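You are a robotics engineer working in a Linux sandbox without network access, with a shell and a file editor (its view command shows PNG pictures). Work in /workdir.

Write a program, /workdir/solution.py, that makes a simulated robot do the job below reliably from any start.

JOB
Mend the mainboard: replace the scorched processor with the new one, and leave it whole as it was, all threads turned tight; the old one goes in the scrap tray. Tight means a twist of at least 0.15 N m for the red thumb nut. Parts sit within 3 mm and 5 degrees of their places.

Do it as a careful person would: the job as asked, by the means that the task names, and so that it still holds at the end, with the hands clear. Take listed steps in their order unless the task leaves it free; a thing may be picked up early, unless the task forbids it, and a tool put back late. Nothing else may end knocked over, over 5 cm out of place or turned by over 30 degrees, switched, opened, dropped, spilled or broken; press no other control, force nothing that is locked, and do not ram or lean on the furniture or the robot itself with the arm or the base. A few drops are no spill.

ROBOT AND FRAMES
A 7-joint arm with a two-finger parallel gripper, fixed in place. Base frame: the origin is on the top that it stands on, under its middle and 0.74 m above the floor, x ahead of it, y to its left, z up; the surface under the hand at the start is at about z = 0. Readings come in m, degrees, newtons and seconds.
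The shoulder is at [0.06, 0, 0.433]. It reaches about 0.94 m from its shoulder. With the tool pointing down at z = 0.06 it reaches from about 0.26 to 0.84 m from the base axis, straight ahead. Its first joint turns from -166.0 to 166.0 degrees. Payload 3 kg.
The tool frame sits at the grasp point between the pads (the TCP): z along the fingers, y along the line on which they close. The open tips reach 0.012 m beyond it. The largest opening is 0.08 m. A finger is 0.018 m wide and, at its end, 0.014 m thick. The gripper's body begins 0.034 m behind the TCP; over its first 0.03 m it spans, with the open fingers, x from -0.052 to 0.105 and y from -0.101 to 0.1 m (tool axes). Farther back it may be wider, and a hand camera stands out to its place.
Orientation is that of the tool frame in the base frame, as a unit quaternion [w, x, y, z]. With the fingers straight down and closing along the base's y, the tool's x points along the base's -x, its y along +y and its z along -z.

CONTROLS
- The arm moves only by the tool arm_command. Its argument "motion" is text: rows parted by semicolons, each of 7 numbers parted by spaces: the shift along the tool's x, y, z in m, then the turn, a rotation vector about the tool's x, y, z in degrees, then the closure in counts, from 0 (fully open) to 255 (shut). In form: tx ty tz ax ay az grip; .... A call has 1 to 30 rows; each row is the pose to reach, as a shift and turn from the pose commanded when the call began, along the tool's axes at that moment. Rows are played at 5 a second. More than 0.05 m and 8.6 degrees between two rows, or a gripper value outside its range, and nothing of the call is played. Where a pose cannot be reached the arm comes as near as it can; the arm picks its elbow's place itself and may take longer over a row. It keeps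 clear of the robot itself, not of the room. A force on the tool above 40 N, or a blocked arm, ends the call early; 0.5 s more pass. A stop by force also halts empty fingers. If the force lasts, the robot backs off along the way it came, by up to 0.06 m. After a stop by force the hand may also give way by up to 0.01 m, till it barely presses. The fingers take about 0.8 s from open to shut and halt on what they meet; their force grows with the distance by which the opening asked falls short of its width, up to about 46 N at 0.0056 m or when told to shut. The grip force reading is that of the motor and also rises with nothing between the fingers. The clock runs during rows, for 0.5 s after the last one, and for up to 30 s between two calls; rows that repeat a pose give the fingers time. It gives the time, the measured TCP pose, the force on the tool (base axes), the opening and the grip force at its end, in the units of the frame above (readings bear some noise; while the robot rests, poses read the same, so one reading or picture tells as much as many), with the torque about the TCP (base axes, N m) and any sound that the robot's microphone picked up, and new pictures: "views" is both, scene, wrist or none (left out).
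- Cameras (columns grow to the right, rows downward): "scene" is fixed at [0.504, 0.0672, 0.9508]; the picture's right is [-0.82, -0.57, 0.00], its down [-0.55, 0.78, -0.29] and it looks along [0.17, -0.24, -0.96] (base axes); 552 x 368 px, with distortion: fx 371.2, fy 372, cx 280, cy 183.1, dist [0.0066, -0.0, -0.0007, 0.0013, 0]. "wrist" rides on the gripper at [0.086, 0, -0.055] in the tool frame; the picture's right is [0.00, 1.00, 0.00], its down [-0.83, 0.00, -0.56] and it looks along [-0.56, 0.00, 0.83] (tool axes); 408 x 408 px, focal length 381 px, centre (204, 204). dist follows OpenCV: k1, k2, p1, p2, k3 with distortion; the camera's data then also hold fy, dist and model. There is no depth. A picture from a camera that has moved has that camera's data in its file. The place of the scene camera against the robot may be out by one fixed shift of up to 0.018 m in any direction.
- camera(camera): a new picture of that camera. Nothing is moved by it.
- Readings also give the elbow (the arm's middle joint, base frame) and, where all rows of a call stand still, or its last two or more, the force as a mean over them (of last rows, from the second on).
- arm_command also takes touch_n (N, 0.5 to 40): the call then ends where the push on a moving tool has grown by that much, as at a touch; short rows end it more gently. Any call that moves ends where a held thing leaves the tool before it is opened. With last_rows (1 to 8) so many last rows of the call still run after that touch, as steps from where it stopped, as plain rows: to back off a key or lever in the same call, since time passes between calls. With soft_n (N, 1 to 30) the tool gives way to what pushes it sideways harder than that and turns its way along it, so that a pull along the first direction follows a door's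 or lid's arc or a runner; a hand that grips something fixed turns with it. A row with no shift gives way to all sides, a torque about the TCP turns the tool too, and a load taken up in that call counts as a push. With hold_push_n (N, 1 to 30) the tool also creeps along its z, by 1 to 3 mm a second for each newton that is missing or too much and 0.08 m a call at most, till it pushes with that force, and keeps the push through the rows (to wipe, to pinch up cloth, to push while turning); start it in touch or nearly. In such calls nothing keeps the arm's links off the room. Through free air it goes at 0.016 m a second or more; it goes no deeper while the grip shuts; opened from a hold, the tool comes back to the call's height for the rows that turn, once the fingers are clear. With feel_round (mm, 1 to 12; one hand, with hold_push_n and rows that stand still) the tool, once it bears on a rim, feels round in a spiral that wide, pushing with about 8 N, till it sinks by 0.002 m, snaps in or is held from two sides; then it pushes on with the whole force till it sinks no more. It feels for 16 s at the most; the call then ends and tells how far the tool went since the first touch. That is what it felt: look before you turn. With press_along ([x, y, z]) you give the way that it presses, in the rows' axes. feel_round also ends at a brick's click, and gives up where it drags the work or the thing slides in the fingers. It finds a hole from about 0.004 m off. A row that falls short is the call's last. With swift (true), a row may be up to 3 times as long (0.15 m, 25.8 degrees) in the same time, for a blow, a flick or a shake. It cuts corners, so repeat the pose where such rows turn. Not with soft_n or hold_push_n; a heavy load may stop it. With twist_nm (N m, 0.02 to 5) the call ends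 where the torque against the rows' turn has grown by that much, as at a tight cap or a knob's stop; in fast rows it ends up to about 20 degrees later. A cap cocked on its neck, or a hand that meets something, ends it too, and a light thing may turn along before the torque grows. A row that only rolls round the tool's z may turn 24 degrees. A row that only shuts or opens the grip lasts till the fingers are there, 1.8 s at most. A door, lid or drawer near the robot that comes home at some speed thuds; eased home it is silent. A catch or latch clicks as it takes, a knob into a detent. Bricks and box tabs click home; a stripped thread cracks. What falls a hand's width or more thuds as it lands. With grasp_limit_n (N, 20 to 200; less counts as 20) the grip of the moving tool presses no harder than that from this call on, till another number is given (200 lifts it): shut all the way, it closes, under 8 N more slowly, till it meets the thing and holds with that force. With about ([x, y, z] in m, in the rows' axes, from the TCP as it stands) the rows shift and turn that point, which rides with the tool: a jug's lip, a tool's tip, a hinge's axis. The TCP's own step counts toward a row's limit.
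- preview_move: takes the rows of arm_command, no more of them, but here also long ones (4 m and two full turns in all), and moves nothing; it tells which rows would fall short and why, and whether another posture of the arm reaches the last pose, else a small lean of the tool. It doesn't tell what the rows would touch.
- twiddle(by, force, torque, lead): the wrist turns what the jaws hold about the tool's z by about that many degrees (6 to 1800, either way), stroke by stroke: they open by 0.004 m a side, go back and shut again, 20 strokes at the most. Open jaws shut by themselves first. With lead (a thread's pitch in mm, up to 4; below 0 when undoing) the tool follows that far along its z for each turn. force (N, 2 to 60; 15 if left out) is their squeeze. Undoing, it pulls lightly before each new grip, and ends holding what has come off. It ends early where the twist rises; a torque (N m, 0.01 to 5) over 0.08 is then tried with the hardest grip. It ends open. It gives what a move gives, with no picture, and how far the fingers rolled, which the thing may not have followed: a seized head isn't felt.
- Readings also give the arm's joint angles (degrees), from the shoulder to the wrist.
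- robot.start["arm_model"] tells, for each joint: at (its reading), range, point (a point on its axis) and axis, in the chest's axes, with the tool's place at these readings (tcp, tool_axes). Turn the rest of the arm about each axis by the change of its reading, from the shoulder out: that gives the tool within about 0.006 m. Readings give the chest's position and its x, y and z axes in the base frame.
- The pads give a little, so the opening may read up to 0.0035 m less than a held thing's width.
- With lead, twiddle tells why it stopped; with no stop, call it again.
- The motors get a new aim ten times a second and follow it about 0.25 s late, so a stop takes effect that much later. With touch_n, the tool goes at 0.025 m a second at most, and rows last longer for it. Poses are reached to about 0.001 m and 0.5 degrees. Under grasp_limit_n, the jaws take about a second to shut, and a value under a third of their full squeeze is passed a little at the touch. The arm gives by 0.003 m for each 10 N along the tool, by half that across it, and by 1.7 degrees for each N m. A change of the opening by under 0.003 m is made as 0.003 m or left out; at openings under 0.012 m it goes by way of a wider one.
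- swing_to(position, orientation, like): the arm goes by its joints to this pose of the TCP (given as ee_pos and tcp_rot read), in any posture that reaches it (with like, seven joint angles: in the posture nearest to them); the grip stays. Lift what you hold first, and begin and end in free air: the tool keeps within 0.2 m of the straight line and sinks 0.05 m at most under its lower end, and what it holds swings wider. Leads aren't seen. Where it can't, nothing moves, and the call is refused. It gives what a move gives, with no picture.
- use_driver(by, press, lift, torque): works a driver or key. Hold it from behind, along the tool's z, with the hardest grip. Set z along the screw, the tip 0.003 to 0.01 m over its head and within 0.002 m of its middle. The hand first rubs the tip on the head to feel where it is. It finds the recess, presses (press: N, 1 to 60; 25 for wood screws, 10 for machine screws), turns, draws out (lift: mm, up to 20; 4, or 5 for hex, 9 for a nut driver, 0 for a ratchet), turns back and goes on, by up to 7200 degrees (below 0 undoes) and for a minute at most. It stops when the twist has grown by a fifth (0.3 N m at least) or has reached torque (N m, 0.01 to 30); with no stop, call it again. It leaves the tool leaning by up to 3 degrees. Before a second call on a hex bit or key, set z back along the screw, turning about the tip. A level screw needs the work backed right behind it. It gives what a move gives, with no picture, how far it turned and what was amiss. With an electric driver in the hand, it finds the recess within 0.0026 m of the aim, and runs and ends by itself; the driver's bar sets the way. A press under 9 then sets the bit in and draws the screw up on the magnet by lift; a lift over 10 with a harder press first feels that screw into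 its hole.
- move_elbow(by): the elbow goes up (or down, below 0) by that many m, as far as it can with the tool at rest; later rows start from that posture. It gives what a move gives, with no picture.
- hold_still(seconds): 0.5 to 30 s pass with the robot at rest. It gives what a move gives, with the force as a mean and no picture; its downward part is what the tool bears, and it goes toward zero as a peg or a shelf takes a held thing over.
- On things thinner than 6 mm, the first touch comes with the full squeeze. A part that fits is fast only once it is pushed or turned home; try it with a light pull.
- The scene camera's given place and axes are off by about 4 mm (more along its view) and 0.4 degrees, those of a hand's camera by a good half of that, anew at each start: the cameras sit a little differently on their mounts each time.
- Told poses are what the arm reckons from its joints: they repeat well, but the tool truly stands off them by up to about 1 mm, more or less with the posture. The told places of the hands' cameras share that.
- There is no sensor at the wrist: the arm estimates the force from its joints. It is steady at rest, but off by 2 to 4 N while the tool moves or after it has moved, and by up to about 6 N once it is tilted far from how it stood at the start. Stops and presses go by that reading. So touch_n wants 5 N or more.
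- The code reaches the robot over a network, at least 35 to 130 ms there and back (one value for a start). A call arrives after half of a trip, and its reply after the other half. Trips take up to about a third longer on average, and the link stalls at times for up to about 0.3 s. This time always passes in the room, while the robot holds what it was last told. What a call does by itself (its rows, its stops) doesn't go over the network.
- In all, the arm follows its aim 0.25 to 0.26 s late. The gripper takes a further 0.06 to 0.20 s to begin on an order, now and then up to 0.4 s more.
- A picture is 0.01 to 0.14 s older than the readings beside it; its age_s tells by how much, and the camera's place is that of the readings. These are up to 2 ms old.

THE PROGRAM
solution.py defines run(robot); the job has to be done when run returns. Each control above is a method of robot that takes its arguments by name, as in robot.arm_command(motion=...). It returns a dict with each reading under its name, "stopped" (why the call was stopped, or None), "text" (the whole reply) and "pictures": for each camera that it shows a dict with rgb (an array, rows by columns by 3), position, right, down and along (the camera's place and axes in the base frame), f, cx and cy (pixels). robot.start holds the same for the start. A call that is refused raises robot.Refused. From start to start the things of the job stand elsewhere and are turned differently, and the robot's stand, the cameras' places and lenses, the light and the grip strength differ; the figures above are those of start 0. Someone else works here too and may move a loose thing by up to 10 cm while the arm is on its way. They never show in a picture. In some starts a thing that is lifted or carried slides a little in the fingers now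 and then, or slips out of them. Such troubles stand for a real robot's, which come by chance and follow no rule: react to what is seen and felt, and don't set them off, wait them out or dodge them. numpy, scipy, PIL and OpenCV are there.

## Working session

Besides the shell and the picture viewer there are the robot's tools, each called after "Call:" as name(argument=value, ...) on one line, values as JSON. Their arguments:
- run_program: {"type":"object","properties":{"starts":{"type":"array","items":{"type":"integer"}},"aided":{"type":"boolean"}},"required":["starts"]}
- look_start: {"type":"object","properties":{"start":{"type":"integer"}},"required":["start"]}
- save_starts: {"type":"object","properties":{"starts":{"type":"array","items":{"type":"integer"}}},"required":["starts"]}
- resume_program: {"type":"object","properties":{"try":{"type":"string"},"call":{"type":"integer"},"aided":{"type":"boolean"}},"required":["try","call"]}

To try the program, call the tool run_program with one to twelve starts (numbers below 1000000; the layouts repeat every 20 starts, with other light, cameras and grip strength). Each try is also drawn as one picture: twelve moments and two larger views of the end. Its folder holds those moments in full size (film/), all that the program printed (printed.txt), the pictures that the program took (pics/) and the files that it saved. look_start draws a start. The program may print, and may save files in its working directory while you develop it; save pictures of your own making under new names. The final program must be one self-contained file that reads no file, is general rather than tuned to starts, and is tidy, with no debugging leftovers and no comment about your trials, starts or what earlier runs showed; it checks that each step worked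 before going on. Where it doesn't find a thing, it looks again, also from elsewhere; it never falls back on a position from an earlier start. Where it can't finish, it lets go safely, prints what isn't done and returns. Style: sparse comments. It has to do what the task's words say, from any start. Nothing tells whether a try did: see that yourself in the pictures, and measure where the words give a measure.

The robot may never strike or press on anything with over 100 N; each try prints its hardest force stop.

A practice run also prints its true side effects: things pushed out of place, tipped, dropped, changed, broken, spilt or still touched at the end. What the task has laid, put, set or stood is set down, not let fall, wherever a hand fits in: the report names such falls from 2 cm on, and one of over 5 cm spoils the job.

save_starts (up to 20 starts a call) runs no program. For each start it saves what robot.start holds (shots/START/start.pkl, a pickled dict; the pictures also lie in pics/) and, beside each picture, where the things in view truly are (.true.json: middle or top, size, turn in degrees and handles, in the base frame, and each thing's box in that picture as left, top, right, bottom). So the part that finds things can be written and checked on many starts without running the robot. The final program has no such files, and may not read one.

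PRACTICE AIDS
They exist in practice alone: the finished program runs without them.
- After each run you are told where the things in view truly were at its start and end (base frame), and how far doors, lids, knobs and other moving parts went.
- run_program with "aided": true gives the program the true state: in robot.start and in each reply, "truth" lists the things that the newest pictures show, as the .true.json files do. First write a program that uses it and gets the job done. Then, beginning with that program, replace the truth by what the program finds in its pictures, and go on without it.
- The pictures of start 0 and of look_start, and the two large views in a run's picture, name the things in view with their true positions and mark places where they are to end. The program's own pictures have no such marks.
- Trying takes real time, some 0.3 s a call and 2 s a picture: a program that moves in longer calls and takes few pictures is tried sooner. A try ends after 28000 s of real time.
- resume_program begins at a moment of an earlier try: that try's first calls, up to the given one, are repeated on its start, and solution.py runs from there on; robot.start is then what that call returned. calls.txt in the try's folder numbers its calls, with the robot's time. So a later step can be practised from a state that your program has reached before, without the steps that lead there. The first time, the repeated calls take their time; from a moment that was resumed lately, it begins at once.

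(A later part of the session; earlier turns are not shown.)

```bash
cd /workdir && wc -l src/*.py && cat src/a_geometry.py src/b_pictures.py src/c_edges.py
```

```text
  134 src/a_geometry.py
   81 src/b_pictures.py
   90 src/c_edges.py
   52 src/d_models.py
  169 src/e_fitting.py
   87 src/f_ground.py
  130 src/g_arm.py
  230 src/h_bench.py
  256 src/i_job.py
   85 src/z_dev.py
 1314 total
"""Replace the scorched processor on the mainboard.

The parts are known by their shapes. Their edges are fitted to the pictures before
every pick and every placement, and each step is checked by touch and by sight.
"""
from collections import namedtuple

import cv2
import numpy as np
from scipy.spatial.transform import Rotation

MM = 1e-3


# ---------------------------------------------------------------- geometry

def rot(axis, degrees):
    return Rotation.from_euler(axis, degrees, degrees=True).as_matrix()


def unit(v):
    v = np.asarray(v, float)
    return v / (np.linalg.norm(v, axis=-1, keepdims=True) + 1e-12)


def wrap(angle, period=360.0):
    return (angle + period / 2) % period - period / 2


class Pose:
    """A rigid frame; all lengths in this program are millimetres."""

    def __init__(self, p=(0, 0, 0), R=None):
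        self.p = np.array(p, float)
        self.R = np.eye(3) if R is None else R

    def __matmul__(self, other):
        return Pose(self.p + self.R @ other.p, self.R @ other.R)

    def __call__(self, points):
        return np.asarray(points, float) @ self.R.T + self.p

    def inv(self):
        return Pose(-self.R.T @ self.p, self.R.T)

    def nudged(self, step):
        return self @ Pose(step[:3], Rotation.from_rotvec(step[3:6], degrees=True).as_matrix())

    def step_to(self, other):
        rel = self.inv() @ other
        return np.r_[rel.p, Rotation.from_matrix(rel.R).as_rotvec(degrees=True)]

    def shifted(self, by):
        return Pose(self.p + by, self.R)

    def raised(self, by):
        return self.shifted((0, 0, by))

    def turned(self, degrees):
        return Pose(self.p, self.R @ rot('z', degrees))

    def at_height(self, z):
        return Pose([self.p[0], self.p[1], z], self.R)

    @property
    def yaw(self):
        return np.degrees(np.arctan2(-self.R[0, 1], self.R[1, 1]))

    @property
    def tilt(self):
        return np.degrees(np.arccos(np.clip(self.R[2, 2], -1, 1)))


def flat(p, yaw=0.0):
    return Pose(p, rot('z', yaw))


def hand(p, yaw=0.0, pitch=0.0):
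    """Tool pose, fingers down; a positive pitch lifts the camera's side."""
    return Pose(p, rot('z', yaw) @ rot('y', 180 + pitch))


def bearing(p):
    return np.degrees(np.arctan2(p[1], p[0]))


def apart(a, b):
    return np.linalg.norm(np.subtract(a, b)[..., :2], axis=-1)


def box(pose, low, high):
    return pose, np.array(low, float), np.array(high, float)


def straight(start, target, stride, turn=None):
    """Poses at even steps from just after start up to target."""
    turn = wrap(target.yaw - start.yaw) if turn is None else turn
    lean = Rotation.from_matrix((rot('z', turn) @ start.R).T @ target.R).as_rotvec(degrees=True)
    way = target.p - start.p
    count = int(max(np.linalg.norm(way) / stride, (abs(turn) + np.linalg.norm(lean)) / 8)) + 1
    return [Pose(start.p + k * way, rot('z', k * turn) @ start.R).nudged(np.r_[0, 0, 0, k * lean])
            for k in np.linspace(0, 1, count + 1)[1:]]


def lattice(low, high, spacing):
    axes = [np.linspace(a, b, int(np.ceil((b - a) / spacing)) + 1) for a, b in zip(low, high)]
    return np.stack(np.meshgrid(*axes), -1).reshape(-1, 3)


def skyline(boxes, points, margin):
    """The height of the tallest box under or near each point."""
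    tops = np.zeros(points.shape[:-1])
    for pose, low, high in boxes:
        back = flat(pose.p * [1, 1, 0], pose.yaw).inv()
        corners, xy = back(pose(lattice(low, high, 1e3))), back(points)[..., :2]
        over = (xy > corners[:, :2].min(0) - margin) & (xy < corners[:, :2].max(0) + margin)
        tops = np.maximum(tops, over.all(-1) * corners[:, 2].max())
    return tops


def hidden(eye, points, boxes):
    """Which points lie behind one of the boxes, seen from the eye."""
    out = np.zeros(len(points), bool)
    for pose, low, high in boxes:
        back = pose.inv()
        origin = back(eye)
        way = back(points) - origin
        way[np.abs(way) < 1e-9] = 1e-9
        a, b = (low - origin) / way, (high - origin) / way
        enter, leave = np.minimum(a, b).max(1), np.maximum(a, b).min(1)
        out |= (enter < leave) & (leave > 0) & (enter < 1 - 1.5 / np.linalg.norm(way, axis=1))
    return out


# ---------------------------------------------------------------- pictures

LIGHT, BLUE, RED, GREEN, GOLD, BLACK, ANY = range(7)
CHANNELS = np.array([[.33, .34, .33], [-.8, -.2, 1], [1, -.6, -.4], [-.9, 1.5, -.6],
                     [.6, .4, -1], [0, -.3, -.9], [0, 0, 0]], np.float32)
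HUES = {BLUE: (217, 20, 0.42), RED: (0, 13, 0.5), GREEN: (155, 35, 0.25), GOLD: (48, 15, 0.45)}


class View:
    def __init__(self, picture, mount=np.zeros(6), camera=None, width=None):
        self.rgb = np.asarray(picture['rgb'], np.float32)
        self.smooth = cv2.GaussianBlur(self.rgb, (0, 0), 0.7)
        u, _, vt = np.linalg.svd(np.array([picture[k] for k in ('right', 'down', 'along')]).T)
        self.told = Pose(np.array(picture['position']) / MM, u @ vt)
        self.focal = np.array([picture['f'], picture.get('fy', picture['f'])])
        self.centre = np.array([picture['cx'], picture['cy']]) - 0.5
        self.dist = picture.get('dist')
        self.tool, self.fingers = None, []
        if camera:
            tool = self.tool = self.told @ camera.inv()
            gap = width / 2 - 2
            self.fingers = [box(tool, (-11, gap, -40), (11, gap + 19, 14)),
                            box(tool, (-11, -gap - 19, -40), (11, -gap, 14)),
                            box(tool, (-13, gap, -40), (13, gap + 32, -4)),
                            box(tool, (-13, -gap - 32, -40), (13, -gap, -4))]
        self.remount(mount)

    def remount(self, mount):
        self.eye = self.told.nudged(mount)

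    def project(self, points):
        local = (np.asarray(points, float) - self.eye.p) @ self.eye.R
        xy = local[..., :2] / np.maximum(local[..., 2:], 1.0)
        if self.dist is not None:
            k1, k2, p1, p2, k3 = self.dist
            x, y = xy[..., 0], xy[..., 1]
            r2 = np.minimum(x * x + y * y, 1.5)
            gain = 1 + r2 * (k1 + r2 * (k2 + r2 * k3))
            xy = np.stack([x * gain + 2 * p1 * x * y + p2 * (r2 + 2 * x * x),
                           y * gain + 2 * p2 * x * y + p1 * (r2 + 2 * y * y)], -1)
        return xy * self.focal + self.centre

    def sees(self, points, boxes=(), margin=4):
        uv = self.project(points)
        inside = ((uv > margin) & (uv < np.array(self.rgb.shape[1::-1]) - 1 - margin)).all(-1)
        behind = hidden(self.eye.p, np.reshape(points, (-1, 3)), list(boxes) + self.fingers)
        return inside & ~behind.reshape(inside.shape)

    def sample(self, uv, image=None):
        uv = np.clip(uv, -1e4, 1e4).astype(np.float32)
        return cv2.remap(self.smooth if image is None else image, uv[..., 0], uv[..., 1],
                         cv2.INTER_CUBIC if image is None else cv2.INTER_LINEAR,
                         borderMode=cv2.BORDER_REPLICATE)

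    def colours(self, points):
        return self.sample(self.project(points)[None])[0]

    def paint(self, channel):
        """Where the picture has a part's colour; for LIGHT, where it is ribbed like bare fins."""
        dimmest = self.smooth.min(2)
        white = np.median(self.smooth[dimmest >= np.percentile(dimmest, 75)], 0) + 1
        balanced = self.smooth * np.clip(white.mean() / white, 0.75, 1.35)
        hue, saturation, value = cv2.split(cv2.cvtColor(balanced, cv2.COLOR_RGB2HSV))
        if channel == LIGHT:
            grey = np.log(value + 20)
            ribs = (np.abs(grey - cv2.GaussianBlur(grey, (0, 0), 2)) > 0.04) & (saturation < 0.3)
            return np.float32(cv2.GaussianBlur(np.float32(ribs), (0, 0), 6) > 0.6)
        middle, spread, least = HUES[channel]
        return np.float32((np.abs(wrap(hue - middle)) < spread) & (saturation > least) & (value > 25))


def grid(centre, half, cell):
    steps = np.arange(-half, half + cell / 2, cell)
    x, y = np.meshgrid(steps, steps)
    return np.stack([x, y, 0 * x], -1) + centre


def disc(radius):
    return cv2.getStructuringElement(cv2.MORPH_ELLIPSE, (2 * radius + 1, 2 * radius + 1))


# ---------------------------------------------------------------- edge models

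def line(a, b, inward, channel, count=None, spacing=2.0):
    """Edge samples as rows: point, tangent, way to the channel's high side, channel, facing."""
    a, b = np.array(a, float), np.array(b, float)
    count = count or max(2, int(np.linalg.norm(b - a) / spacing) - 1)
    along = np.linspace(0, 1, count + 2)[1:-1, None]
    return np.hstack([a + along * (b - a),
                      np.tile(np.r_[unit(b - a), unit(inward), channel, 0], (count, 1))])


def outline(corners, z, channel, spacing=2.0, sign=1):
    corners = np.array([(x, y, z) for x, y in corners], float)
    return np.vstack([line(a, b, sign * (corners.mean(0) - (a + b) / 2), channel, spacing=spacing)
                      for a, b in zip(corners, np.roll(corners, -1, 0))])


def rectangle(x0, x1, y0, y1, z, channel, spacing=2.0, sign=1):
    return outline([(x0, y0), (x1, y0), (x1, y1), (x0, y1)], z, channel, spacing, sign)


def arc(centre, radius, angles, channel):
    out = np.stack([np.cos(angles), np.sin(angles), 0 * angles], 1)
    return np.hstack([np.array(centre) + radius * out, np.cross([0, 0, 1], out), -out,
                      np.tile([channel, 0], (len(angles), 1))])


def circle(centre, radius, channel, count=12):
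    return arc(centre, radius, np.linspace(0, 2 * np.pi, count, endpoint=False), channel)


def facing(edges, side):
    """Keep edges to the near (-1) or far (1) side of their block."""
    return np.c_[edges[:, :10], np.full(len(edges), side)]


def block(x0, x1, y0, y1, z0, z1, channel, spacing=2.0):
    return np.vstack([facing(rectangle(x0, x1, y0, y1, z0, channel, spacing), -1),
                      facing(rectangle(x0, x1, y0, y1, z1, channel, spacing), 1)])


class Model:
    """A part's edges and solid boxes, with the patch of colour that gives it away."""

    def __init__(self, edges, solids, colour, middle, radius, period):
        self.table = np.vstack(edges) if edges else None
        self.solids, self.period = solids, period
        self.colour, self.middle, self.radius = colour, np.array(middle, float), radius

    def edges(self, eye):
        points = self.table[:, :3]
        side = ((eye - points) * self.table[:, 6:9]).sum(1)
        return self.table[(side * self.table[:, 10] >= 0) & ~hidden(eye, points, self.boxes(Pose()))]

    def boxes(self, pose, grow=0.0):
        return [box(pose, np.subtract(low, grow), np.add(high, grow)) for low, high in self.solids]


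class Turned(Model):
    """A red stack of cylinders (radius, from z, to z), known by its silhouette."""

    def __init__(self, steps, **looks):
        super().__init__([], [((-r, -r, z0), (r, r, z1)) for r, z0, z1 in steps], RED, **looks)
        self.steps = steps

    def outlines(self, eye):
        rows, bearing = [], np.arctan2(eye[1], eye[0])
        for r, z0, z1 in self.steps:
            for z in (z0, z1):
                rim = circle((0, 0, z), r, RED, 40)
                rim[:, 6:9] = unit([0, 0, (z0 + z1) / 2] - rim[:, :3])
                rows.append(rim)
            spread = np.arccos(min(1, r / max(np.hypot(*eye[:2]), 1e-6)))
            for angle in (bearing - spread, bearing + spread):
                x, y = r * np.cos(angle), r * np.sin(angle)
                rows.append(line((x, y, z0), (x, y, z1), (-x, -y, 0), RED, 10))
        return np.vstack(rows)

    def edges(self, eye):
        rows = self.outlines(eye)
        way = rows[:, :3] - eye + 1e-9
        nearest = -(way[:, :2] @ eye[:2]) / (way[:, :2] ** 2).sum(1)
        clear = np.ones(len(rows), bool)
        for r, z0, z1 in self.steps:
            a, b = (z0 + 0.03 - eye[2]) / way[:, 2], (z1 - 0.03 - eye[2]) / way[:, 2]
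            along = np.clip(nearest, np.minimum(a, b), np.maximum(a, b))
            clear &= np.linalg.norm(eye[:2] + along[:, None] * way[:, :2], axis=1) > r - 0.03
        return rows[clear]
```

```bash
cd /workdir && cat src/d_models.py src/e_fitting.py
```

```text
# ---------------------------------------------------------------- the parts

def board_model():
    ports = [(-44, -28), (-15, 7), (15, 29), (35, 49)]
    edges = [rectangle(-70, 70, -62, 78, 13.6, BLUE, 4),
             outline([(37.4, 40), (37.4, 21.75), (19.2, 40)], 13.6, LIGHT, 1.5),
             facing(line((-50, 57, 13.6), (50, 57, 13.6), (0, 1, 0), BLACK, 24), -1),
             facing(line((-50, 57, 20.1), (50, 57, 20.1), (0, 1, 0), BLACK, 24), 1)]
    edges += [block(x - 6, x + 6, 34.2, 46.2, 13.6, 15.2, BLACK, 1.5) for x in (-54, 54)]
    edges += [circle((x, -35, 21.7), 3.07, LIGHT, 10) for x in range(-30, 31, 10)]
    edges += [rectangle(a, b, -60.8, -45, 25.6, LIGHT, 2.5) for a, b in ports]
    solids = [((a, -60.8, 13), (b, -45, 25.5)) for a, b in ports]
    solids += [((x - 4, -4, 13), (x + 4, 4, 41)) for x in (-50, 50)]
    solids += [((-69, -61, 0), (69, 77, 13)), ((-50, 57, 13), (50, 72, 20)), ((-24, -24, 13), (24, 24, 27))]
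    return Model(edges, solids, BLUE, middle=(0, 8, 13.6), radius=70, period=360)


def cooler_model():
    top, strap, side = 27.24, 4.72, 26.0
    edges = []
    for s in (-1, 1):
        edges += [line((x, -side, top), (x, side, top), (s, 0, 0), LIGHT, 3)
                  for x in 4.22 * np.arange(-6, 7) - s * 0.82]
        edges += [facing(line((s * 60, -9, z), (s * 60, 9, z), (-s, 0, 0), ANY, 14), face)
                  for z, face in ((4.6, -1), (strap, 1))]
        edges += [facing(circle((s * 50, 0, z), 3.35, ANY, 20), face)
                  for z, face in ((5.5, -1), (4.07, 1))]
        for t in (-1, 1):
            edges += [line((s * 27, t * 9.08, strap), (s * 60, t * 9.08, strap), (0, -t, 0), ANY, 18),
                      line((s * side, t * side, strap), (s * side, t * side, top), (0, -t, 0), ANY, 12),
                      line((s * side, t * 10, strap), (s * side, t * side, strap), (0, 0, 1), ANY, 8)]
    return Model(edges, [((-25.5, -25.5, 4), (25.5, 25.5, 27)), ((-59, -8.5, 3), (59, 8.5, 3.9))],
                 LIGHT, middle=(0, 0, top), radius=28, period=180)


def tray_model():
    sides = [((s, -0.75, 1), (s, 0.75, 1)) for s in (-1, 1)]
    sides += [((-0.8, s, 1), (0.8, s, 1)) for s in (-1, 1)]
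    edges = [facing(line(np.multiply(a, size), np.multiply(b, size), -np.add(a, b) * [1, 1, 0],
                         GOLD, 20), face)
             for size, face in (((43.84, 36.2, 0), -1), ((44.8, 37.4, 22), 1)) for a, b in sides]
    return Model(edges, [((-43, -35.5, 1), (43, 35.5, 21.5))], GOLD, middle=(0, 0, 11), radius=42, period=180)


BOARD, COOLER, TRAY = board_model(), cooler_model(), tray_model()
NUT = Turned([(7.1, 0, 11), (4.5, 11, 26), (10.75, 26, 37.95)], middle=(0, 0, 24), radius=11, period=1)
CHIP = Model([block(-18.75, 18.75, -18.75, 18.75, 0.46, 1.74, GREEN, 1.5),
              rectangle(-15.08, 15.08, -15.08, 15.08, 4.92, ANY, 1.2)],
             [((-15, -15, 1), (15, 15, 4.9)), ((-18.5, -18.5, 0.6), (18.5, 18.5, 1.6))],
             GREEN, middle=(0, 0, 2), radius=21, period=90)


# ---------------------------------------------------------------- fitting

def visible_edges(view, model, pose, boxes):
    edges = model.edges(pose.inv()(view.eye.p))
    return edges[view.sees(pose(edges[:, :3]), boxes)]


def edge_normals(view, pose, edges):
    points = edges[:, :3]
    uv = view.project(pose(points))
    normal = unit(view.project(pose(points + 0.1 * edges[:, 3:6])) - uv)[:, ::-1] * [1, -1]
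    inward = view.project(pose(points + 0.1 * edges[:, 6:9])) - uv
    return normal * np.sign((normal * inward).sum(1))[:, None]


def contrast(slope, edges):
    channel = edges[:, 9].astype(int)
    return np.where(channel == ANY, np.linalg.norm(slope, axis=-1) / 1.7,
                    (slope * CHANNELS[channel]).sum(-1))


class Fit:
    """A model's edges paired with those of one picture."""

    def __init__(self, view, model, pose, reach, boxes):
        self.view, self.pose = view, pose
        edges = visible_edges(view, model, pose, boxes)
        self.expected = len(edges)
        self.points, self.normal, self.found = np.zeros((0, 3)), np.zeros((0, 2)), np.zeros((0, 2))
        if len(edges):
            self.pair(edges, reach)

    def pair(self, edges, reach):
        view, points = self.view, edges[:, :3]
        uv, normal = view.project(self.pose(points)), edge_normals(view, self.pose, edges)
        tangent = normal[:, ::-1] * [1, -1]
        offsets = np.arange(-reach - 1, reach + 1.01, 0.5)
        across = uv + offsets[:, None, None] * normal
        colour = sum(view.sample(across + k * tangent) for k in (-1.2, 0, 1.2)) / 3
        rise = contrast(colour[2:] - colour[:-2], edges).T
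        before, here, after = rise[:, :-2], rise[:, 1:-1], rise[:, 2:]
        offsets = offsets[2:-2]
        peak = (here >= before) & (here > after) & (here > 2.5)
        merit = peak * np.sqrt(np.abs(here)) * np.exp(-0.7 * (offsets / reach) ** 2)
        chosen = merit.argmax(1)
        keep = np.flatnonzero(merit.max(1) > 0)
        at = keep, chosen[keep]
        bend = before[at] - 2 * here[at] + after[at]
        shift = offsets[at[1]] + 0.25 * (before[at] - after[at]) / bend
        self.points, self.normal = points[keep], normal[keep]
        self.found = uv[keep] + shift[:, None] * normal[keep]

    def misses(self, pose=None):
        pose = self.pose if pose is None else pose
        return ((self.view.project(pose(self.points)) - self.found) * self.normal).sum(1)


Match = namedtuple('Match', 'pose score fits')


def descend(residuals, x, rounds=3):
    """Gauss-Newton; residuals(x) gives the values and their weights."""
    for _ in range(rounds):
        values, weights = residuals(x)
        slopes = np.stack([(residuals(x + 0.01 * e)[0] - values) / 0.01 for e in np.eye(len(x))], 1)
        x = x - np.linalg.lstsq(slopes * weights[:, None], values * weights, rcond=None)[0]
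    return x


def track(views, model, guess, freedom, boxes=(), reach=12, frame=None):
    """Pull a model onto the pictures; freedom is the spread allowed along the frame's axes."""
    freedom = np.maximum(np.array(freedom, float), 1e-3)
    frame = frame or guess
    inner, step = frame.inv() @ guess, np.zeros(6)
    for reach in np.geomspace(reach, 2, 5):
        fits = [Fit(view, model, frame.nudged(step) @ inner, reach, boxes) for view in views]

        def residuals(x):
            pose = frame.nudged(x) @ inner
            miss = np.concatenate([fit.misses(pose) for fit in fits])
            weight = 1 / (1 + (miss / (0.4 * reach)) ** 2)
            return np.r_[miss, x], np.r_[weight / (0.4 * reach), 1 / freedom]

        step = descend(residuals, step)
    pose = frame.nudged(step) @ inner
    pose.R = Rotation.from_matrix(pose.R).as_matrix()
    fits = [Fit(view, model, pose, 2, boxes) for view in views]
    hits = sum((np.abs(fit.misses()) < 1.2).sum() for fit in fits)
    return Match(pose, hits / (sum(fit.expected for fit in fits) + 5), fits)


def best(matches):
    return max(matches, key=lambda match: match.score)


def patches(view, model, z, count):
    """Middles of the likeliest patches of a part's colour, taken to lie at height z."""
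    axis = view.eye.R[:, 2]
    distance = (z - view.eye.p[2]) / axis[2]
    cell = max(model.radius / 12, distance / 250)
    points = grid(view.eye.p + distance * axis, distance, cell)
    paint = view.sample(view.project(points), view.paint(model.colour)) * view.sees(points)
    spread = 0.7 * model.radius / cell
    paint = cv2.morphologyEx(paint, cv2.MORPH_CLOSE, disc(round(1.3 * spread)))
    merit = cv2.GaussianBlur(paint, (0, 0), spread) - cv2.GaussianBlur(paint, (0, 0), 2 * spread)
    peak = (merit == cv2.dilate(merit, np.ones((9, 9)))) & (merit > 0.01)
    return points[peak][np.argsort(-merit[peak])[:count]]


def scan(view, model, middle, lean, boxes):
    """The place and turn near a patch at which the model's edges stand out best."""
    grain = max(1.4, model.radius / 24)
    pixels = max(1.0, 0.5 * grain * view.focal[0] / np.linalg.norm(middle - view.eye.p))
    image = cv2.GaussianBlur(view.rgb, (0, 0), 0.7 * pixels)
    shifts = grid(0, 21, grain).reshape(-1, 1, 3)
    record, found = -np.inf, None
    for yaw in np.arange(0, 360 if lean else model.period, np.degrees(grain / model.radius)):
        pose = Pose(middle, rot('z', yaw) @ rot('y', lean)) @ Pose(-model.middle)
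        edges = visible_edges(view, model, pose, boxes)
        edges = edges[::len(edges) // 120 + 1]
        if len(edges) < 15:
            continue
        uv = view.project(pose(edges[:, :3]) + shifts)
        across = pixels * edge_normals(view, pose, edges)
        slope = view.sample(uv + across, image) - view.sample(uv - across, image)
        merit = np.tanh(contrast(slope, edges) / 15).sum(1) / (len(edges) + 10)
        if merit.max() > record:
            record, found = merit.max(), pose.shifted(shifts[merit.argmax(), 0])
    return found


def search(view, model, level=0.0, boxes=(), lean=0.0, count=4):
    """Matches of a part that rests at about that level, anywhere in the picture, best first."""
    z = level + (model.radius if lean else model.middle[2])
    poses = [scan(view, model, middle, lean, boxes) for middle in patches(view, model, z, count)]
    matches = [track([view], model, pose, (5, 5, 0.5, 0, 0, 5), boxes, 4, Pose(pose.p))
               for pose in poses if pose]
    return sorted(matches, key=lambda match: -match.score)


def cross_bearing(sighting, view, model, boxes):
    """Settle how high a sighted part lies, by a second picture from another side."""
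    first = sighting.fits[0].view
    middle = sighting.pose(model.middle)
    ray = (middle - first.eye.p) / (middle - first.eye.p)[2]
    shifts = [ray * (z - sighting.pose.p[2]) for z in np.arange(-2, 65, 3)]
    match = best(track([view], model, sighting.pose.shifted(shift), (4, 4, 1, 1, 1, 4), boxes, 6,
                       Pose(middle + shift)) for shift in shifts)
    return track([first, view], model, match.pose, (3, 3, 3, 4, 4, 3), boxes, 4)


def solve_mount(fits):
    """The wrist camera's true seat on the hand, from one board seen from several sides."""
    start = flat(np.mean([fit.pose.p for fit in fits], 0) * [1, 1, 0], fits[0].pose.yaw)
    weights = [0.8 / (1 + (fit.misses() / 0.8) ** 2) for fit in fits]
    spread = np.r_[3, 3, 3, 0.4, 0.4, 0.4, 50, 50, 0.7, 0.05, 0.05, 50,
                   [0.3, 0.3, 0.3, 0.06, 0.06, 0.06] * len(fits)]

    def residuals(x):
        misses = []
        for fit, wobble in zip(fits, x[12:].reshape(-1, 6)):
            fit.view.remount(x[:6])
            misses.append(fit.misses(start.nudged(x[6:12] + wobble)))
        return np.concatenate(misses + [x]), np.concatenate(weights + [1 / spread])

    x = descend(residuals, np.zeros(len(spread)))
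    return x[:6], start.nudged(x[6:12])
```

```bash
cd /workdir && cat src/f_ground.py src/g_arm.py
```

```text
# ---------------------------------------------------------------- room on the bench

REACH = (330, 790)
WRIST_MIDDLE, WRIST_PLAY = 45, 140
HAND_BODY = [(-110, 57, -106, 106)]


def wrist_turn(p, yaw):
    """How far the wrist is from the middle of its range with the hand at this place and yaw."""
    return wrap(yaw - bearing(p) - WRIST_MIDDLE)


def underside(opening):
    """Points under the fingers and the body of the hand, in the tool's frame."""
    fingers = [(x, side * (opening / 2 + y), z) for x in (-9, -3, 3, 9) for side in (-1, 1)
               for y, z in ((0, 12), (7, 12), (14, 12), (20, 0), (26, -15))]
    return np.vstack([fingers, lattice((-52, -101, -34), (105, 101, -34), 14)])


def covered(pose, rectangles, points):
    x, y, _ = np.moveaxis(pose.inv()(points), -1, 0)
    return np.any([(x > x0) & (x < x1) & (y > y0) & (y < y1) for x0, x1, y0, y1 in rectangles], 0)


def opened(mask, radius):
    return cv2.morphologyEx(np.uint8(mask), cv2.MORPH_OPEN, disc(radius))


class Ground:
    """A map of the bare bench round the board, and of where the hand should not hang low."""

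    CELL = 3.0

    def __init__(self, views, board):
        self.points = grid(board.p, 360, self.CELL)
        off_board = np.abs(board.inv()(self.points) - BOARD.middle)[..., :2].max(-1) - 75
        plain, self.free = np.any([self.surfaces(view, off_board) for view in views], 0)
        bench = opened(self.free | (off_board < 10), 12)
        cv2.fillConvexPoly(bench, cv2.convexHull(cv2.findNonZero(bench)), 1)
        clutter = cv2.dilate(opened(~plain & (bench == 0), 6), disc(4))
        self.hazard = self.inset(1 - cv2.erode(bench, disc(4))) * np.float32(0.1 + 0.9 * clutter)

    def inset(self, mask):
        return cv2.distanceTransform(np.uint8(mask), cv2.DIST_L2, 5) * self.CELL

    def surfaces(self, view, off_board):
        """Wide plain areas, and those of them that are the bench top."""
        image = np.log(cv2.GaussianBlur(view.rgb, (0, 0), 1.2) + 10)
        colour = view.sample(view.project(self.points), image)
        rough = cv2.morphologyEx(colour.mean(2), cv2.MORPH_GRADIENT, disc(1))
        plain = view.sees(self.points) & (off_board > 0) & (rough < 0.14)
        border = plain & (off_board < 50)
        if not border.any():
            return plain, border
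        colour -= np.median(colour[border], 0)
        alike = plain & (np.ptp(colour, axis=2) < 0.12) & (np.abs(colour.mean(2) + 0.1) < 0.35)
        count, regions = cv2.connectedComponents(opened(alike, 7), connectivity=4)
        touching = np.bincount(regions[border], minlength=count) > 40
        return opened(plain, 7) > 0, touching[regions] & (regions > 0)

    def danger(self, points):
        cells = np.clip((points - self.points[0, 0]) // self.CELL, 0, len(self.points) - 1).astype(int)
        return self.hazard[cells[:, 1], cells[:, 0]].max()

    def reserve(self, pose, rectangles):
        self.free &= ~covered(pose, rectangles, self.points)

    def spot(self, footprint, near, tall=()):
        """The best place for a part and the fingers round it, with the hand off the tall points."""
        room, reach = self.inset(self.free), apart(self.points, 0)
        local = grid(0, 156, self.CELL)
        record, found = -np.inf, None
        for turn in range(-180, 180, 15):
            pose = flat((0, 0, 0), near.yaw + turn)
            gap = cv2.erode(room, np.uint8(covered(pose, footprint, local)))
            hazard = cv2.dilate(self.hazard, np.uint8(covered(pose, HAND_BODY, local)))
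            fine = (gap > 0) & (reach > REACH[0]) & (reach < REACH[1])
            fine &= np.abs(wrist_turn(np.moveaxis(self.points, -1, 0), pose.yaw)) < WRIST_PLAY
            for point in tall:
                fine &= ~covered(pose, np.add(HAND_BODY, (-12, 12, -12, 12)), point - self.points)
            merit = np.minimum(gap, 20) - hazard - 0.04 * apart(self.points, near.p) - 0.02 * abs(turn)
            merit[~fine] = -np.inf
            if merit.max() > record:
                record, found = merit.max(), pose.shifted(self.points.reshape(-1, 3)[merit.argmax()])
        return found


# ---------------------------------------------------------------- the arm

class Mishap(Exception):
    """A step went wrong, and may be tried again."""


class Stuck(Exception):
    """The job cannot go on."""


class Arm:
    """The robot's controls, by way of poses in the base frame.

    The tool follows its aim in jerks of almost a millimetre, so moves start from the
    aim, which is kept as a running mean of the readings.
    """

    def __init__(self, robot):
        self.robot, self.reading = robot, robot.start
        self.aim, self.aim_readings = self.pose, 1
        self.camera = self.pose.inv() @ View(robot.start['pictures']['wrist']).told
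        self.mount = np.zeros(6)
        self.closure = self.counts(self.width)
        self.held_width = None

    @staticmethod
    def counts(width):
        return int(np.clip(round(255 * (1 - width / 80)), 0, 255))

    @property
    def pose(self):
        w, x, y, z = self.reading['tcp_rot']
        return Pose(np.array(self.reading['ee_pos']) / MM, Rotation.from_quat([x, y, z, w]).as_matrix())

    @property
    def width(self):
        return self.reading['width'] / MM

    @property
    def yaw(self):
        """The hand's yaw, counted on past a half turn as the wrist joint is."""
        rough = bearing(self.aim.p) - self.reading['joint angles'][6]
        return rough + wrap(self.aim.yaw - rough)

    def view(self, camera='wrist'):
        picture = self.robot.camera(camera=camera)['pictures'][camera]
        return View(picture, self.mount, self.camera, self.width) if camera == 'wrist' else View(picture)

    def update_aim(self, end):
        if self.reading['stopped']:
            way = unit(end.p - self.aim.p)
            end = end.shifted(way * ((self.pose.p - end.p) @ way))
        error = end.step_to(self.pose)
        self.aim_readings = 1 if np.abs(error).max() > 2.5 else min(self.aim_readings + 1, 6)
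        self.aim = end.nudged(error / self.aim_readings)

    def play(self, path, **options):
        rows = (self.aim.step_to(pose) * [MM, MM, MM, 1, 1, 1] for pose in path)
        motion = '; '.join(' '.join(f'{v:.5f}' for v in row) + f' {self.closure}' for row in rows)
        self.reading = self.robot.arm_command(motion=motion, **options)
        self.update_aim(path[-1])
        stopped = self.reading['stopped']
        if self.held_width and self.width < self.held_width - 4:
            self.held_width = None
            raise Mishap('the part slipped out of the fingers')
        if 'out of reach' in self.reading['text']:
            raise Mishap('a pose was out of reach')
        if stopped and 'touch_n' not in options:
            raise Mishap(stopped)
        return stopped

    def follow(self, path, **options):
        """Lead the tool through these poses; tell whether a touch ended it."""
        return any(self.play(path[first:first + 22], **options) for first in range(0, len(path), 22))

    def route(self, target, stride):
        """A straight way to a pose, turning the way that the wrist has room for."""
        turn = wrap(target.yaw - self.yaw)
        if abs(turn) > 5:
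            turn = bearing(target.p) + WRIST_MIDDLE + wrist_turn(target.p, target.yaw) - self.yaw
        return straight(self.aim, target, stride, turn)

    def go(self, target, stride=40.0, **options):
        return self.follow(self.route(target, stride), **options)

    def rise(self, by, stride=20.0):
        self.go(self.aim.raised(by), stride)

    def feel(self, target, beyond=0.0):
        """Feel the way straight to a pose; tell how far short of it a touch ended it, if one did."""
        way, touch = unit(target.p - self.aim.p), None
        if (target.p - self.aim.p) @ way > 16 and self.go(target.shifted(-13 * way), 4, touch_n=7):
            touch = (target.p - self.pose.p) @ way
        for _ in range(5):
            if not self.go(target.shifted(beyond * way), 1, touch_n=5):
                return None
            earlier, touch = touch, (target.p - self.pose.p) @ way
            if touch < 0.7 or (earlier is not None and earlier - touch < 0.5):
                break
        return touch

    def jaws(self, width):
        self.held_width = None
        if self.closure != self.counts(width) or abs(self.width - width) > 3:
            self.closure = self.counts(width)
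            self.play([self.aim])

    def grasp(self, squeeze):
        self.closure = 255
        self.play([self.aim], grasp_limit_n=squeeze)
        self.held_width = self.width if self.width > 2 else None

    def twiddle(self, **options):
        self.held_width = None
        self.reading = self.robot.twiddle(**options)
        self.aim, self.aim_readings = self.pose, 1
        self.closure = 255 if self.reading['gripper_force'] > 5 else self.counts(self.width)
        return self.reading['stopped']

    def wring(self, opening):
        """One clockwise stroke with the hardest grip; tell the twist that letting go releases."""
        self.grasp(200)
        self.play([self.aim.turned(angle) for angle in (12, 24, 36, 46, 52, 56, 60)])
        wound = self.reading['torque'][2]
        self.jaws(opening)
        twist = wound - self.reading['torque'][2]
        self.play([self.aim.turned(angle) for angle in (-20, -40, -60)])
        return twist
```

```bash
cd /workdir && cat src/h_bench.py
```

```text
# ---------------------------------------------------------------- keeping track of things

CHIP_SEAT, COOLER_SEAT, NUT_SEAT, NUT_PERCH = 21.7, 26.7, 31.7, 36.0
TRAY_FLOOR, STAND_TOP, TALLEST_LOOSE = 4.0, 15.0, 38.0
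POSSIBLE, LIKELY, SURE = 0.4, 0.5, 0.62

Hold = namedtuple('Hold', 'width opening squeeze height slack turns footprint')
NUT_HOLD = Hold(21, 36, 30, 33.0, 9, range(0, 360, 30), [(-14, 14, -33, 33)])
CHIP_HOLD = Hold(36.7, 46, 22, 9.6, 4, (-90, 90), [(-38, 38, -38, 38)])
COOLER_HOLD = Hold(52, 64, 35, 20.0, 13, (0, 180),
                   [(-61, 61, -10, 10), (-27, 27, -27, 27), (-11, 11, -47, 47)])


class Part:
    def __init__(self, name, model, hold=None, seat=None):
        self.name, self.model, self.hold, self.seat = name, model, hold, seat
        self.pose = None
        self.mounted = False


def gold_corner_first(views, pose):
    """A processor's pose, turned so that its gold corner lies toward its +x and +y."""
    corner = np.array([(12.5, 12.5, 4.9), (9, 13, 4.9), (13, 9, 4.9), (11, 11, 4.9)])
    poses = [pose.turned(turn) for turn in range(0, 360, 90)]
    gold = np.mean([[view.colours(each(corner)) @ CHANNELS[GOLD] for view in views] for each in poses], (1, 2))
    second, first = np.sort(gold)[-2:]
    if first < second + 12:
        raise Mishap('the gold corner of the processor is not to be seen')
    return poses[gold.argmax()]


def scorched(view, pose):
    middle = view.colours(pose(lattice((-3, -3, 4.9), (3, 3, 4.9), 2)))
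    corners = view.colours(pose(lattice((-12.5, -12.5, 4.9), (12.5, 12.5, 4.9), 25)))
    return np.median(middle[:, 1]) < 0.8 * np.median(corners[:, 1])


class Bench:
    """Where the board and its parts are, and how to see that again."""

    def __init__(self, arm):
        self.arm = arm
        self.board, self.tray = Part('mainboard', BOARD), Part('scrap tray', TRAY)
        self.cooler = Part('cooler', COOLER, COOLER_HOLD, Pose((0, 0, COOLER_SEAT)))
        self.old, self.new = (Part(name + ' processor', CHIP, CHIP_HOLD, Pose((0, 0, CHIP_SEAT)))
                              for name in ('scorched', 'new'))
        self.nuts = [Part(name + ' nut', NUT, NUT_HOLD, Pose((x, 0, NUT_SEAT)))
                     for name, x in (('first', -50), ('second', 50))]
        self.parts = [self.cooler, self.old, self.new] + self.nuts
        self.load, self.grip = None, None

    def pose_of(self, part):
        return self.arm.pose @ self.grip if part is self.load else part.pose

    def boxes(self, but):
        """The parts that may hide one from a camera."""
        return [solid for part in self.parts if part is not but and part.pose
                for solid in part.model.boxes(self.pose_of(part), 3 if part is self.load else 1)]

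    def obstacles(self, but):
        return [solid for thing in self.parts + [self.board, self.tray] if thing is not but and thing.pose
                for solid in thing.model.boxes(thing.pose)]

    def set_board(self, pose):
        for part in self.parts:
            if part.mounted:
                part.pose = pose @ (self.board.pose.inv() @ part.pose if part.pose else part.seat)
        self.board.pose = pose

    def safe_height(self, poses):
        """How high the tool must be at these poses for the hand and its load to pass over everything."""
        local = [underside(self.arm.width)]
        if self.load:
            local += [self.grip(lattice(low, high, 14)) for low, high in self.load.model.solids]
        points = np.array([pose.at_height(0)(np.vstack(local)) for pose in poses])
        tops = np.maximum(skyline(self.obstacles(self.load), points, 6) + 10, TALLEST_LOOSE + 5)
        return (tops - points[..., 2]).max()

    def travel(self, target):
        """Go there no higher than need be, so that a load that slips has no long fall."""
        stride = 25 if self.load else 40
        way = [self.arm.aim] + self.arm.route(target, stride)
        floor = [0] + [self.safe_height([a] + straight(a, b, 10)) for a, b in zip(way, way[1:])] + [0]
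        way = [pose.at_height(max(pose.p[2], *floor[i:i + 2])) for i, pose in enumerate(way)]
        way = [self.arm.aim, way[0]] + way + [way[-1], target, target]
        self.arm.follow([pose for a, b in zip(way, way[1:]) for pose in straight(a, b, 1.1 * stride)])

    def gaze(self, point, yaw, height):
        """A picture from that height over a point, with the point in its middle."""
        back = 0.68 * (height + 55) - 86
        self.travel(hand(flat(point, yaw)((-max(back, 0), 0, height)), yaw))
        return self.arm.view()

    def wide_views(self, centre):
        ahead = flat(centre * [1, 1, 0], bearing(centre))
        if self.load:
            yield self.gaze(ahead.p, ahead.yaw, 190)
        yield self.gaze(ahead.p, ahead.yaw, 370)
        for shift, turn in (((0, 0, 0), 90), ((-80, 0, 0), 0), ((0, 100, 0), 35), ((0, -100, 0), -20),
                            ((100, 0, 0), 0)):
            yield self.gaze(ahead(shift), ahead.yaw + turn, 300)

    def scout(self):
        """Places where the board may be, before anything is known of it."""
        if self.arm.aim.p[2] < 360:
            self.arm.go(self.arm.aim.at_height(370))
        for heading in (None, 0, -35, 35, -70, 70):
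            if heading is not None:
                self.arm.go(hand(flat((0, 0, 370), heading)((380, 0, 0)), heading))
            for camera in ('scene', 'wrist'):
                for match in search(self.arm.view(camera), BOARD, count=5):
                    if match.score > LIKELY and apart(match.pose.p, 0) < REACH[1] + 30:
                        yield match.pose.p

    def survey(self):
        """Find the board, and learn from it how the camera sits on the hand."""
        for place in self.scout():
            matches = search(next(self.wide_views(place)), BOARD, count=2)
            if matches and matches[0].score > SURE:
                break
        else:
            raise Stuck('the mainboard is nowhere to be seen')
        for part in self.parts:
            part.mounted = part is not self.new
        self.set_board(matches[0].pose)
        fits = matches[0].fits
        for turn, height in ((-120, 140), (-45, 110), (35, 140), (115, 120)):
            yaw = bearing(place) + WRIST_MIDDLE + turn
            self.travel(hand(self.board.pose.raised(height).p, yaw))
            match = track([self.arm.view()], BOARD, self.board.pose, (5, 5, 3, 1, 1, 2),
                          self.boxes(self.board), 16)
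            if match.score > LIKELY:
                fits += match.fits
        if len(fits) < 4:
            raise Mishap('the board was not seen from all sides')
        self.arm.mount, pose = solve_mount(fits)
        self.set_board(flat(pose.p, pose.yaw))

    def watch_board(self, view):
        """Measure the board in a picture; tell whether it still is about where it was."""
        before = self.board.pose
        match = track([view], BOARD, before, (3, 3, 0, 0, 0, 2), self.boxes(self.board))
        if match.score > SURE:
            self.set_board(flat(match.pose.p, match.pose.yaw))
            return apart(match.pose.p, before.p) < 8
        for wide in self.wide_views(before.p):
            for match in search(wide, BOARD, before.p[2], self.boxes(self.board), count=3):
                if match.score > SURE:
                    self.set_board(match.pose.at_height(before.p[2]))
                    return False
        raise Stuck('the mainboard is nowhere to be seen')

    def over_board(self, tool):
        """Bring the tool to a pose in the board's frame, and measure the board from there."""
        for _ in range(4):
            self.travel(self.board.pose @ tool)
            view = self.arm.view()
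            if self.watch_board(view):
                return view
            tool = tool.raised(15)
        raise Mishap('the board could not be measured')

    def is_twin(self, part, match):
        """Whether a match shows another part of the same kind, where that one is known to be."""
        eye = match.fits[0].view.eye.p
        sight = unit(match.pose(part.model.middle) - eye)
        return any(np.linalg.norm(np.cross(self.pose_of(other)(part.model.middle) - eye, sight)) < 10
                   for other in self.parts if other is not part and other.model is part.model and other.pose)

    def sightings(self, part):
        """Matches that may be a loose part, each from a wide picture and a nearer one."""
        level = STAND_TOP if part.model is CHIP else 0
        for view in self.wide_views((part.pose or self.board.pose).p):
            for match in search(view, part.model, level):
                place = match.pose.p
                if match.score > POSSIBLE and not self.is_twin(part, match) \
                        and REACH[0] - 60 < apart(place, 0) < REACH[1] + 80:
                    side = self.gaze(place, bearing(place) - 60, 150)
                    yield cross_bearing(match, side, part.model, self.boxes(part))

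    def close_look(self, part, pose, yaw_for):
        height = part.hold.height + 55 if part.hold else 60 if self.load else 110
        self.travel(hand(pose.raised(height).p, yaw_for(pose)))
        return self.arm.view()

    def locate(self, part, yaw_for):
        """Measure a loose part from close above, the hand at the yaw that suits its pose."""
        if part.pose:
            view = self.close_look(part, part.pose, yaw_for)
            match = best(track([view], part.model, part.pose, (4, 4, 0, 0, 0, 4), self.boxes(part), reach)
                         for reach in (5, 14))
            if match.score > SURE and self.identify(part, match):
                return
        for sighting in self.sightings(part):
            if sighting.score > LIKELY and self.identify(part, sighting):
                views = [sighting.fits[1].view, self.close_look(part, part.pose, yaw_for)]
                match = track(views, part.model, part.pose, (3, 3, 2, 3, 3, 3), self.boxes(part), 5)
                if match.score > SURE and self.identify(part, match):
                    return
        raise Stuck(f'the {part.name} is nowhere to be seen')

    def identify(self, part, match):
        """Take a match for the part, the right way round, unless it is the other processor."""
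        pose, views = match.pose, [fit.view for fit in match.fits]
        if pose.tilt < 3:
            pose = flat(pose.p, pose.yaw)
        if part.model is CHIP:
            if any(scorched(view, pose) for view in views) != (part is self.old):
                return False
            pose = gold_corner_first(views, pose)
        elif part is self.cooler and abs(wrap(pose.yaw - part.pose.yaw)) > 90:
            pose = pose.turned(180)
        part.pose = pose
        return True

    def watch_load(self, view):
        """Measure where the held part sits in the fingers; it may have slid there."""
        def fit(slide, reach, freedom):
            guess = (view.tool @ self.grip).raised(-slide)
            return track([view], self.load.model, guess, freedom, reach=reach, frame=view.tool)

        match = fit(0, 6, (1.5, 1.5, 0.4, 0.2, 0.3, 1))
        slid = best(fit(slide, 8, (3, 1.5, 2, 0.3, 2, 1)) for slide in range(-4, 17, 2))
        if slid.score > match.score + 0.08:
            match = slid
        if match.score > LIKELY:
            self.grip = view.tool.inv() @ match.pose
        return match.score > LIKELY
```

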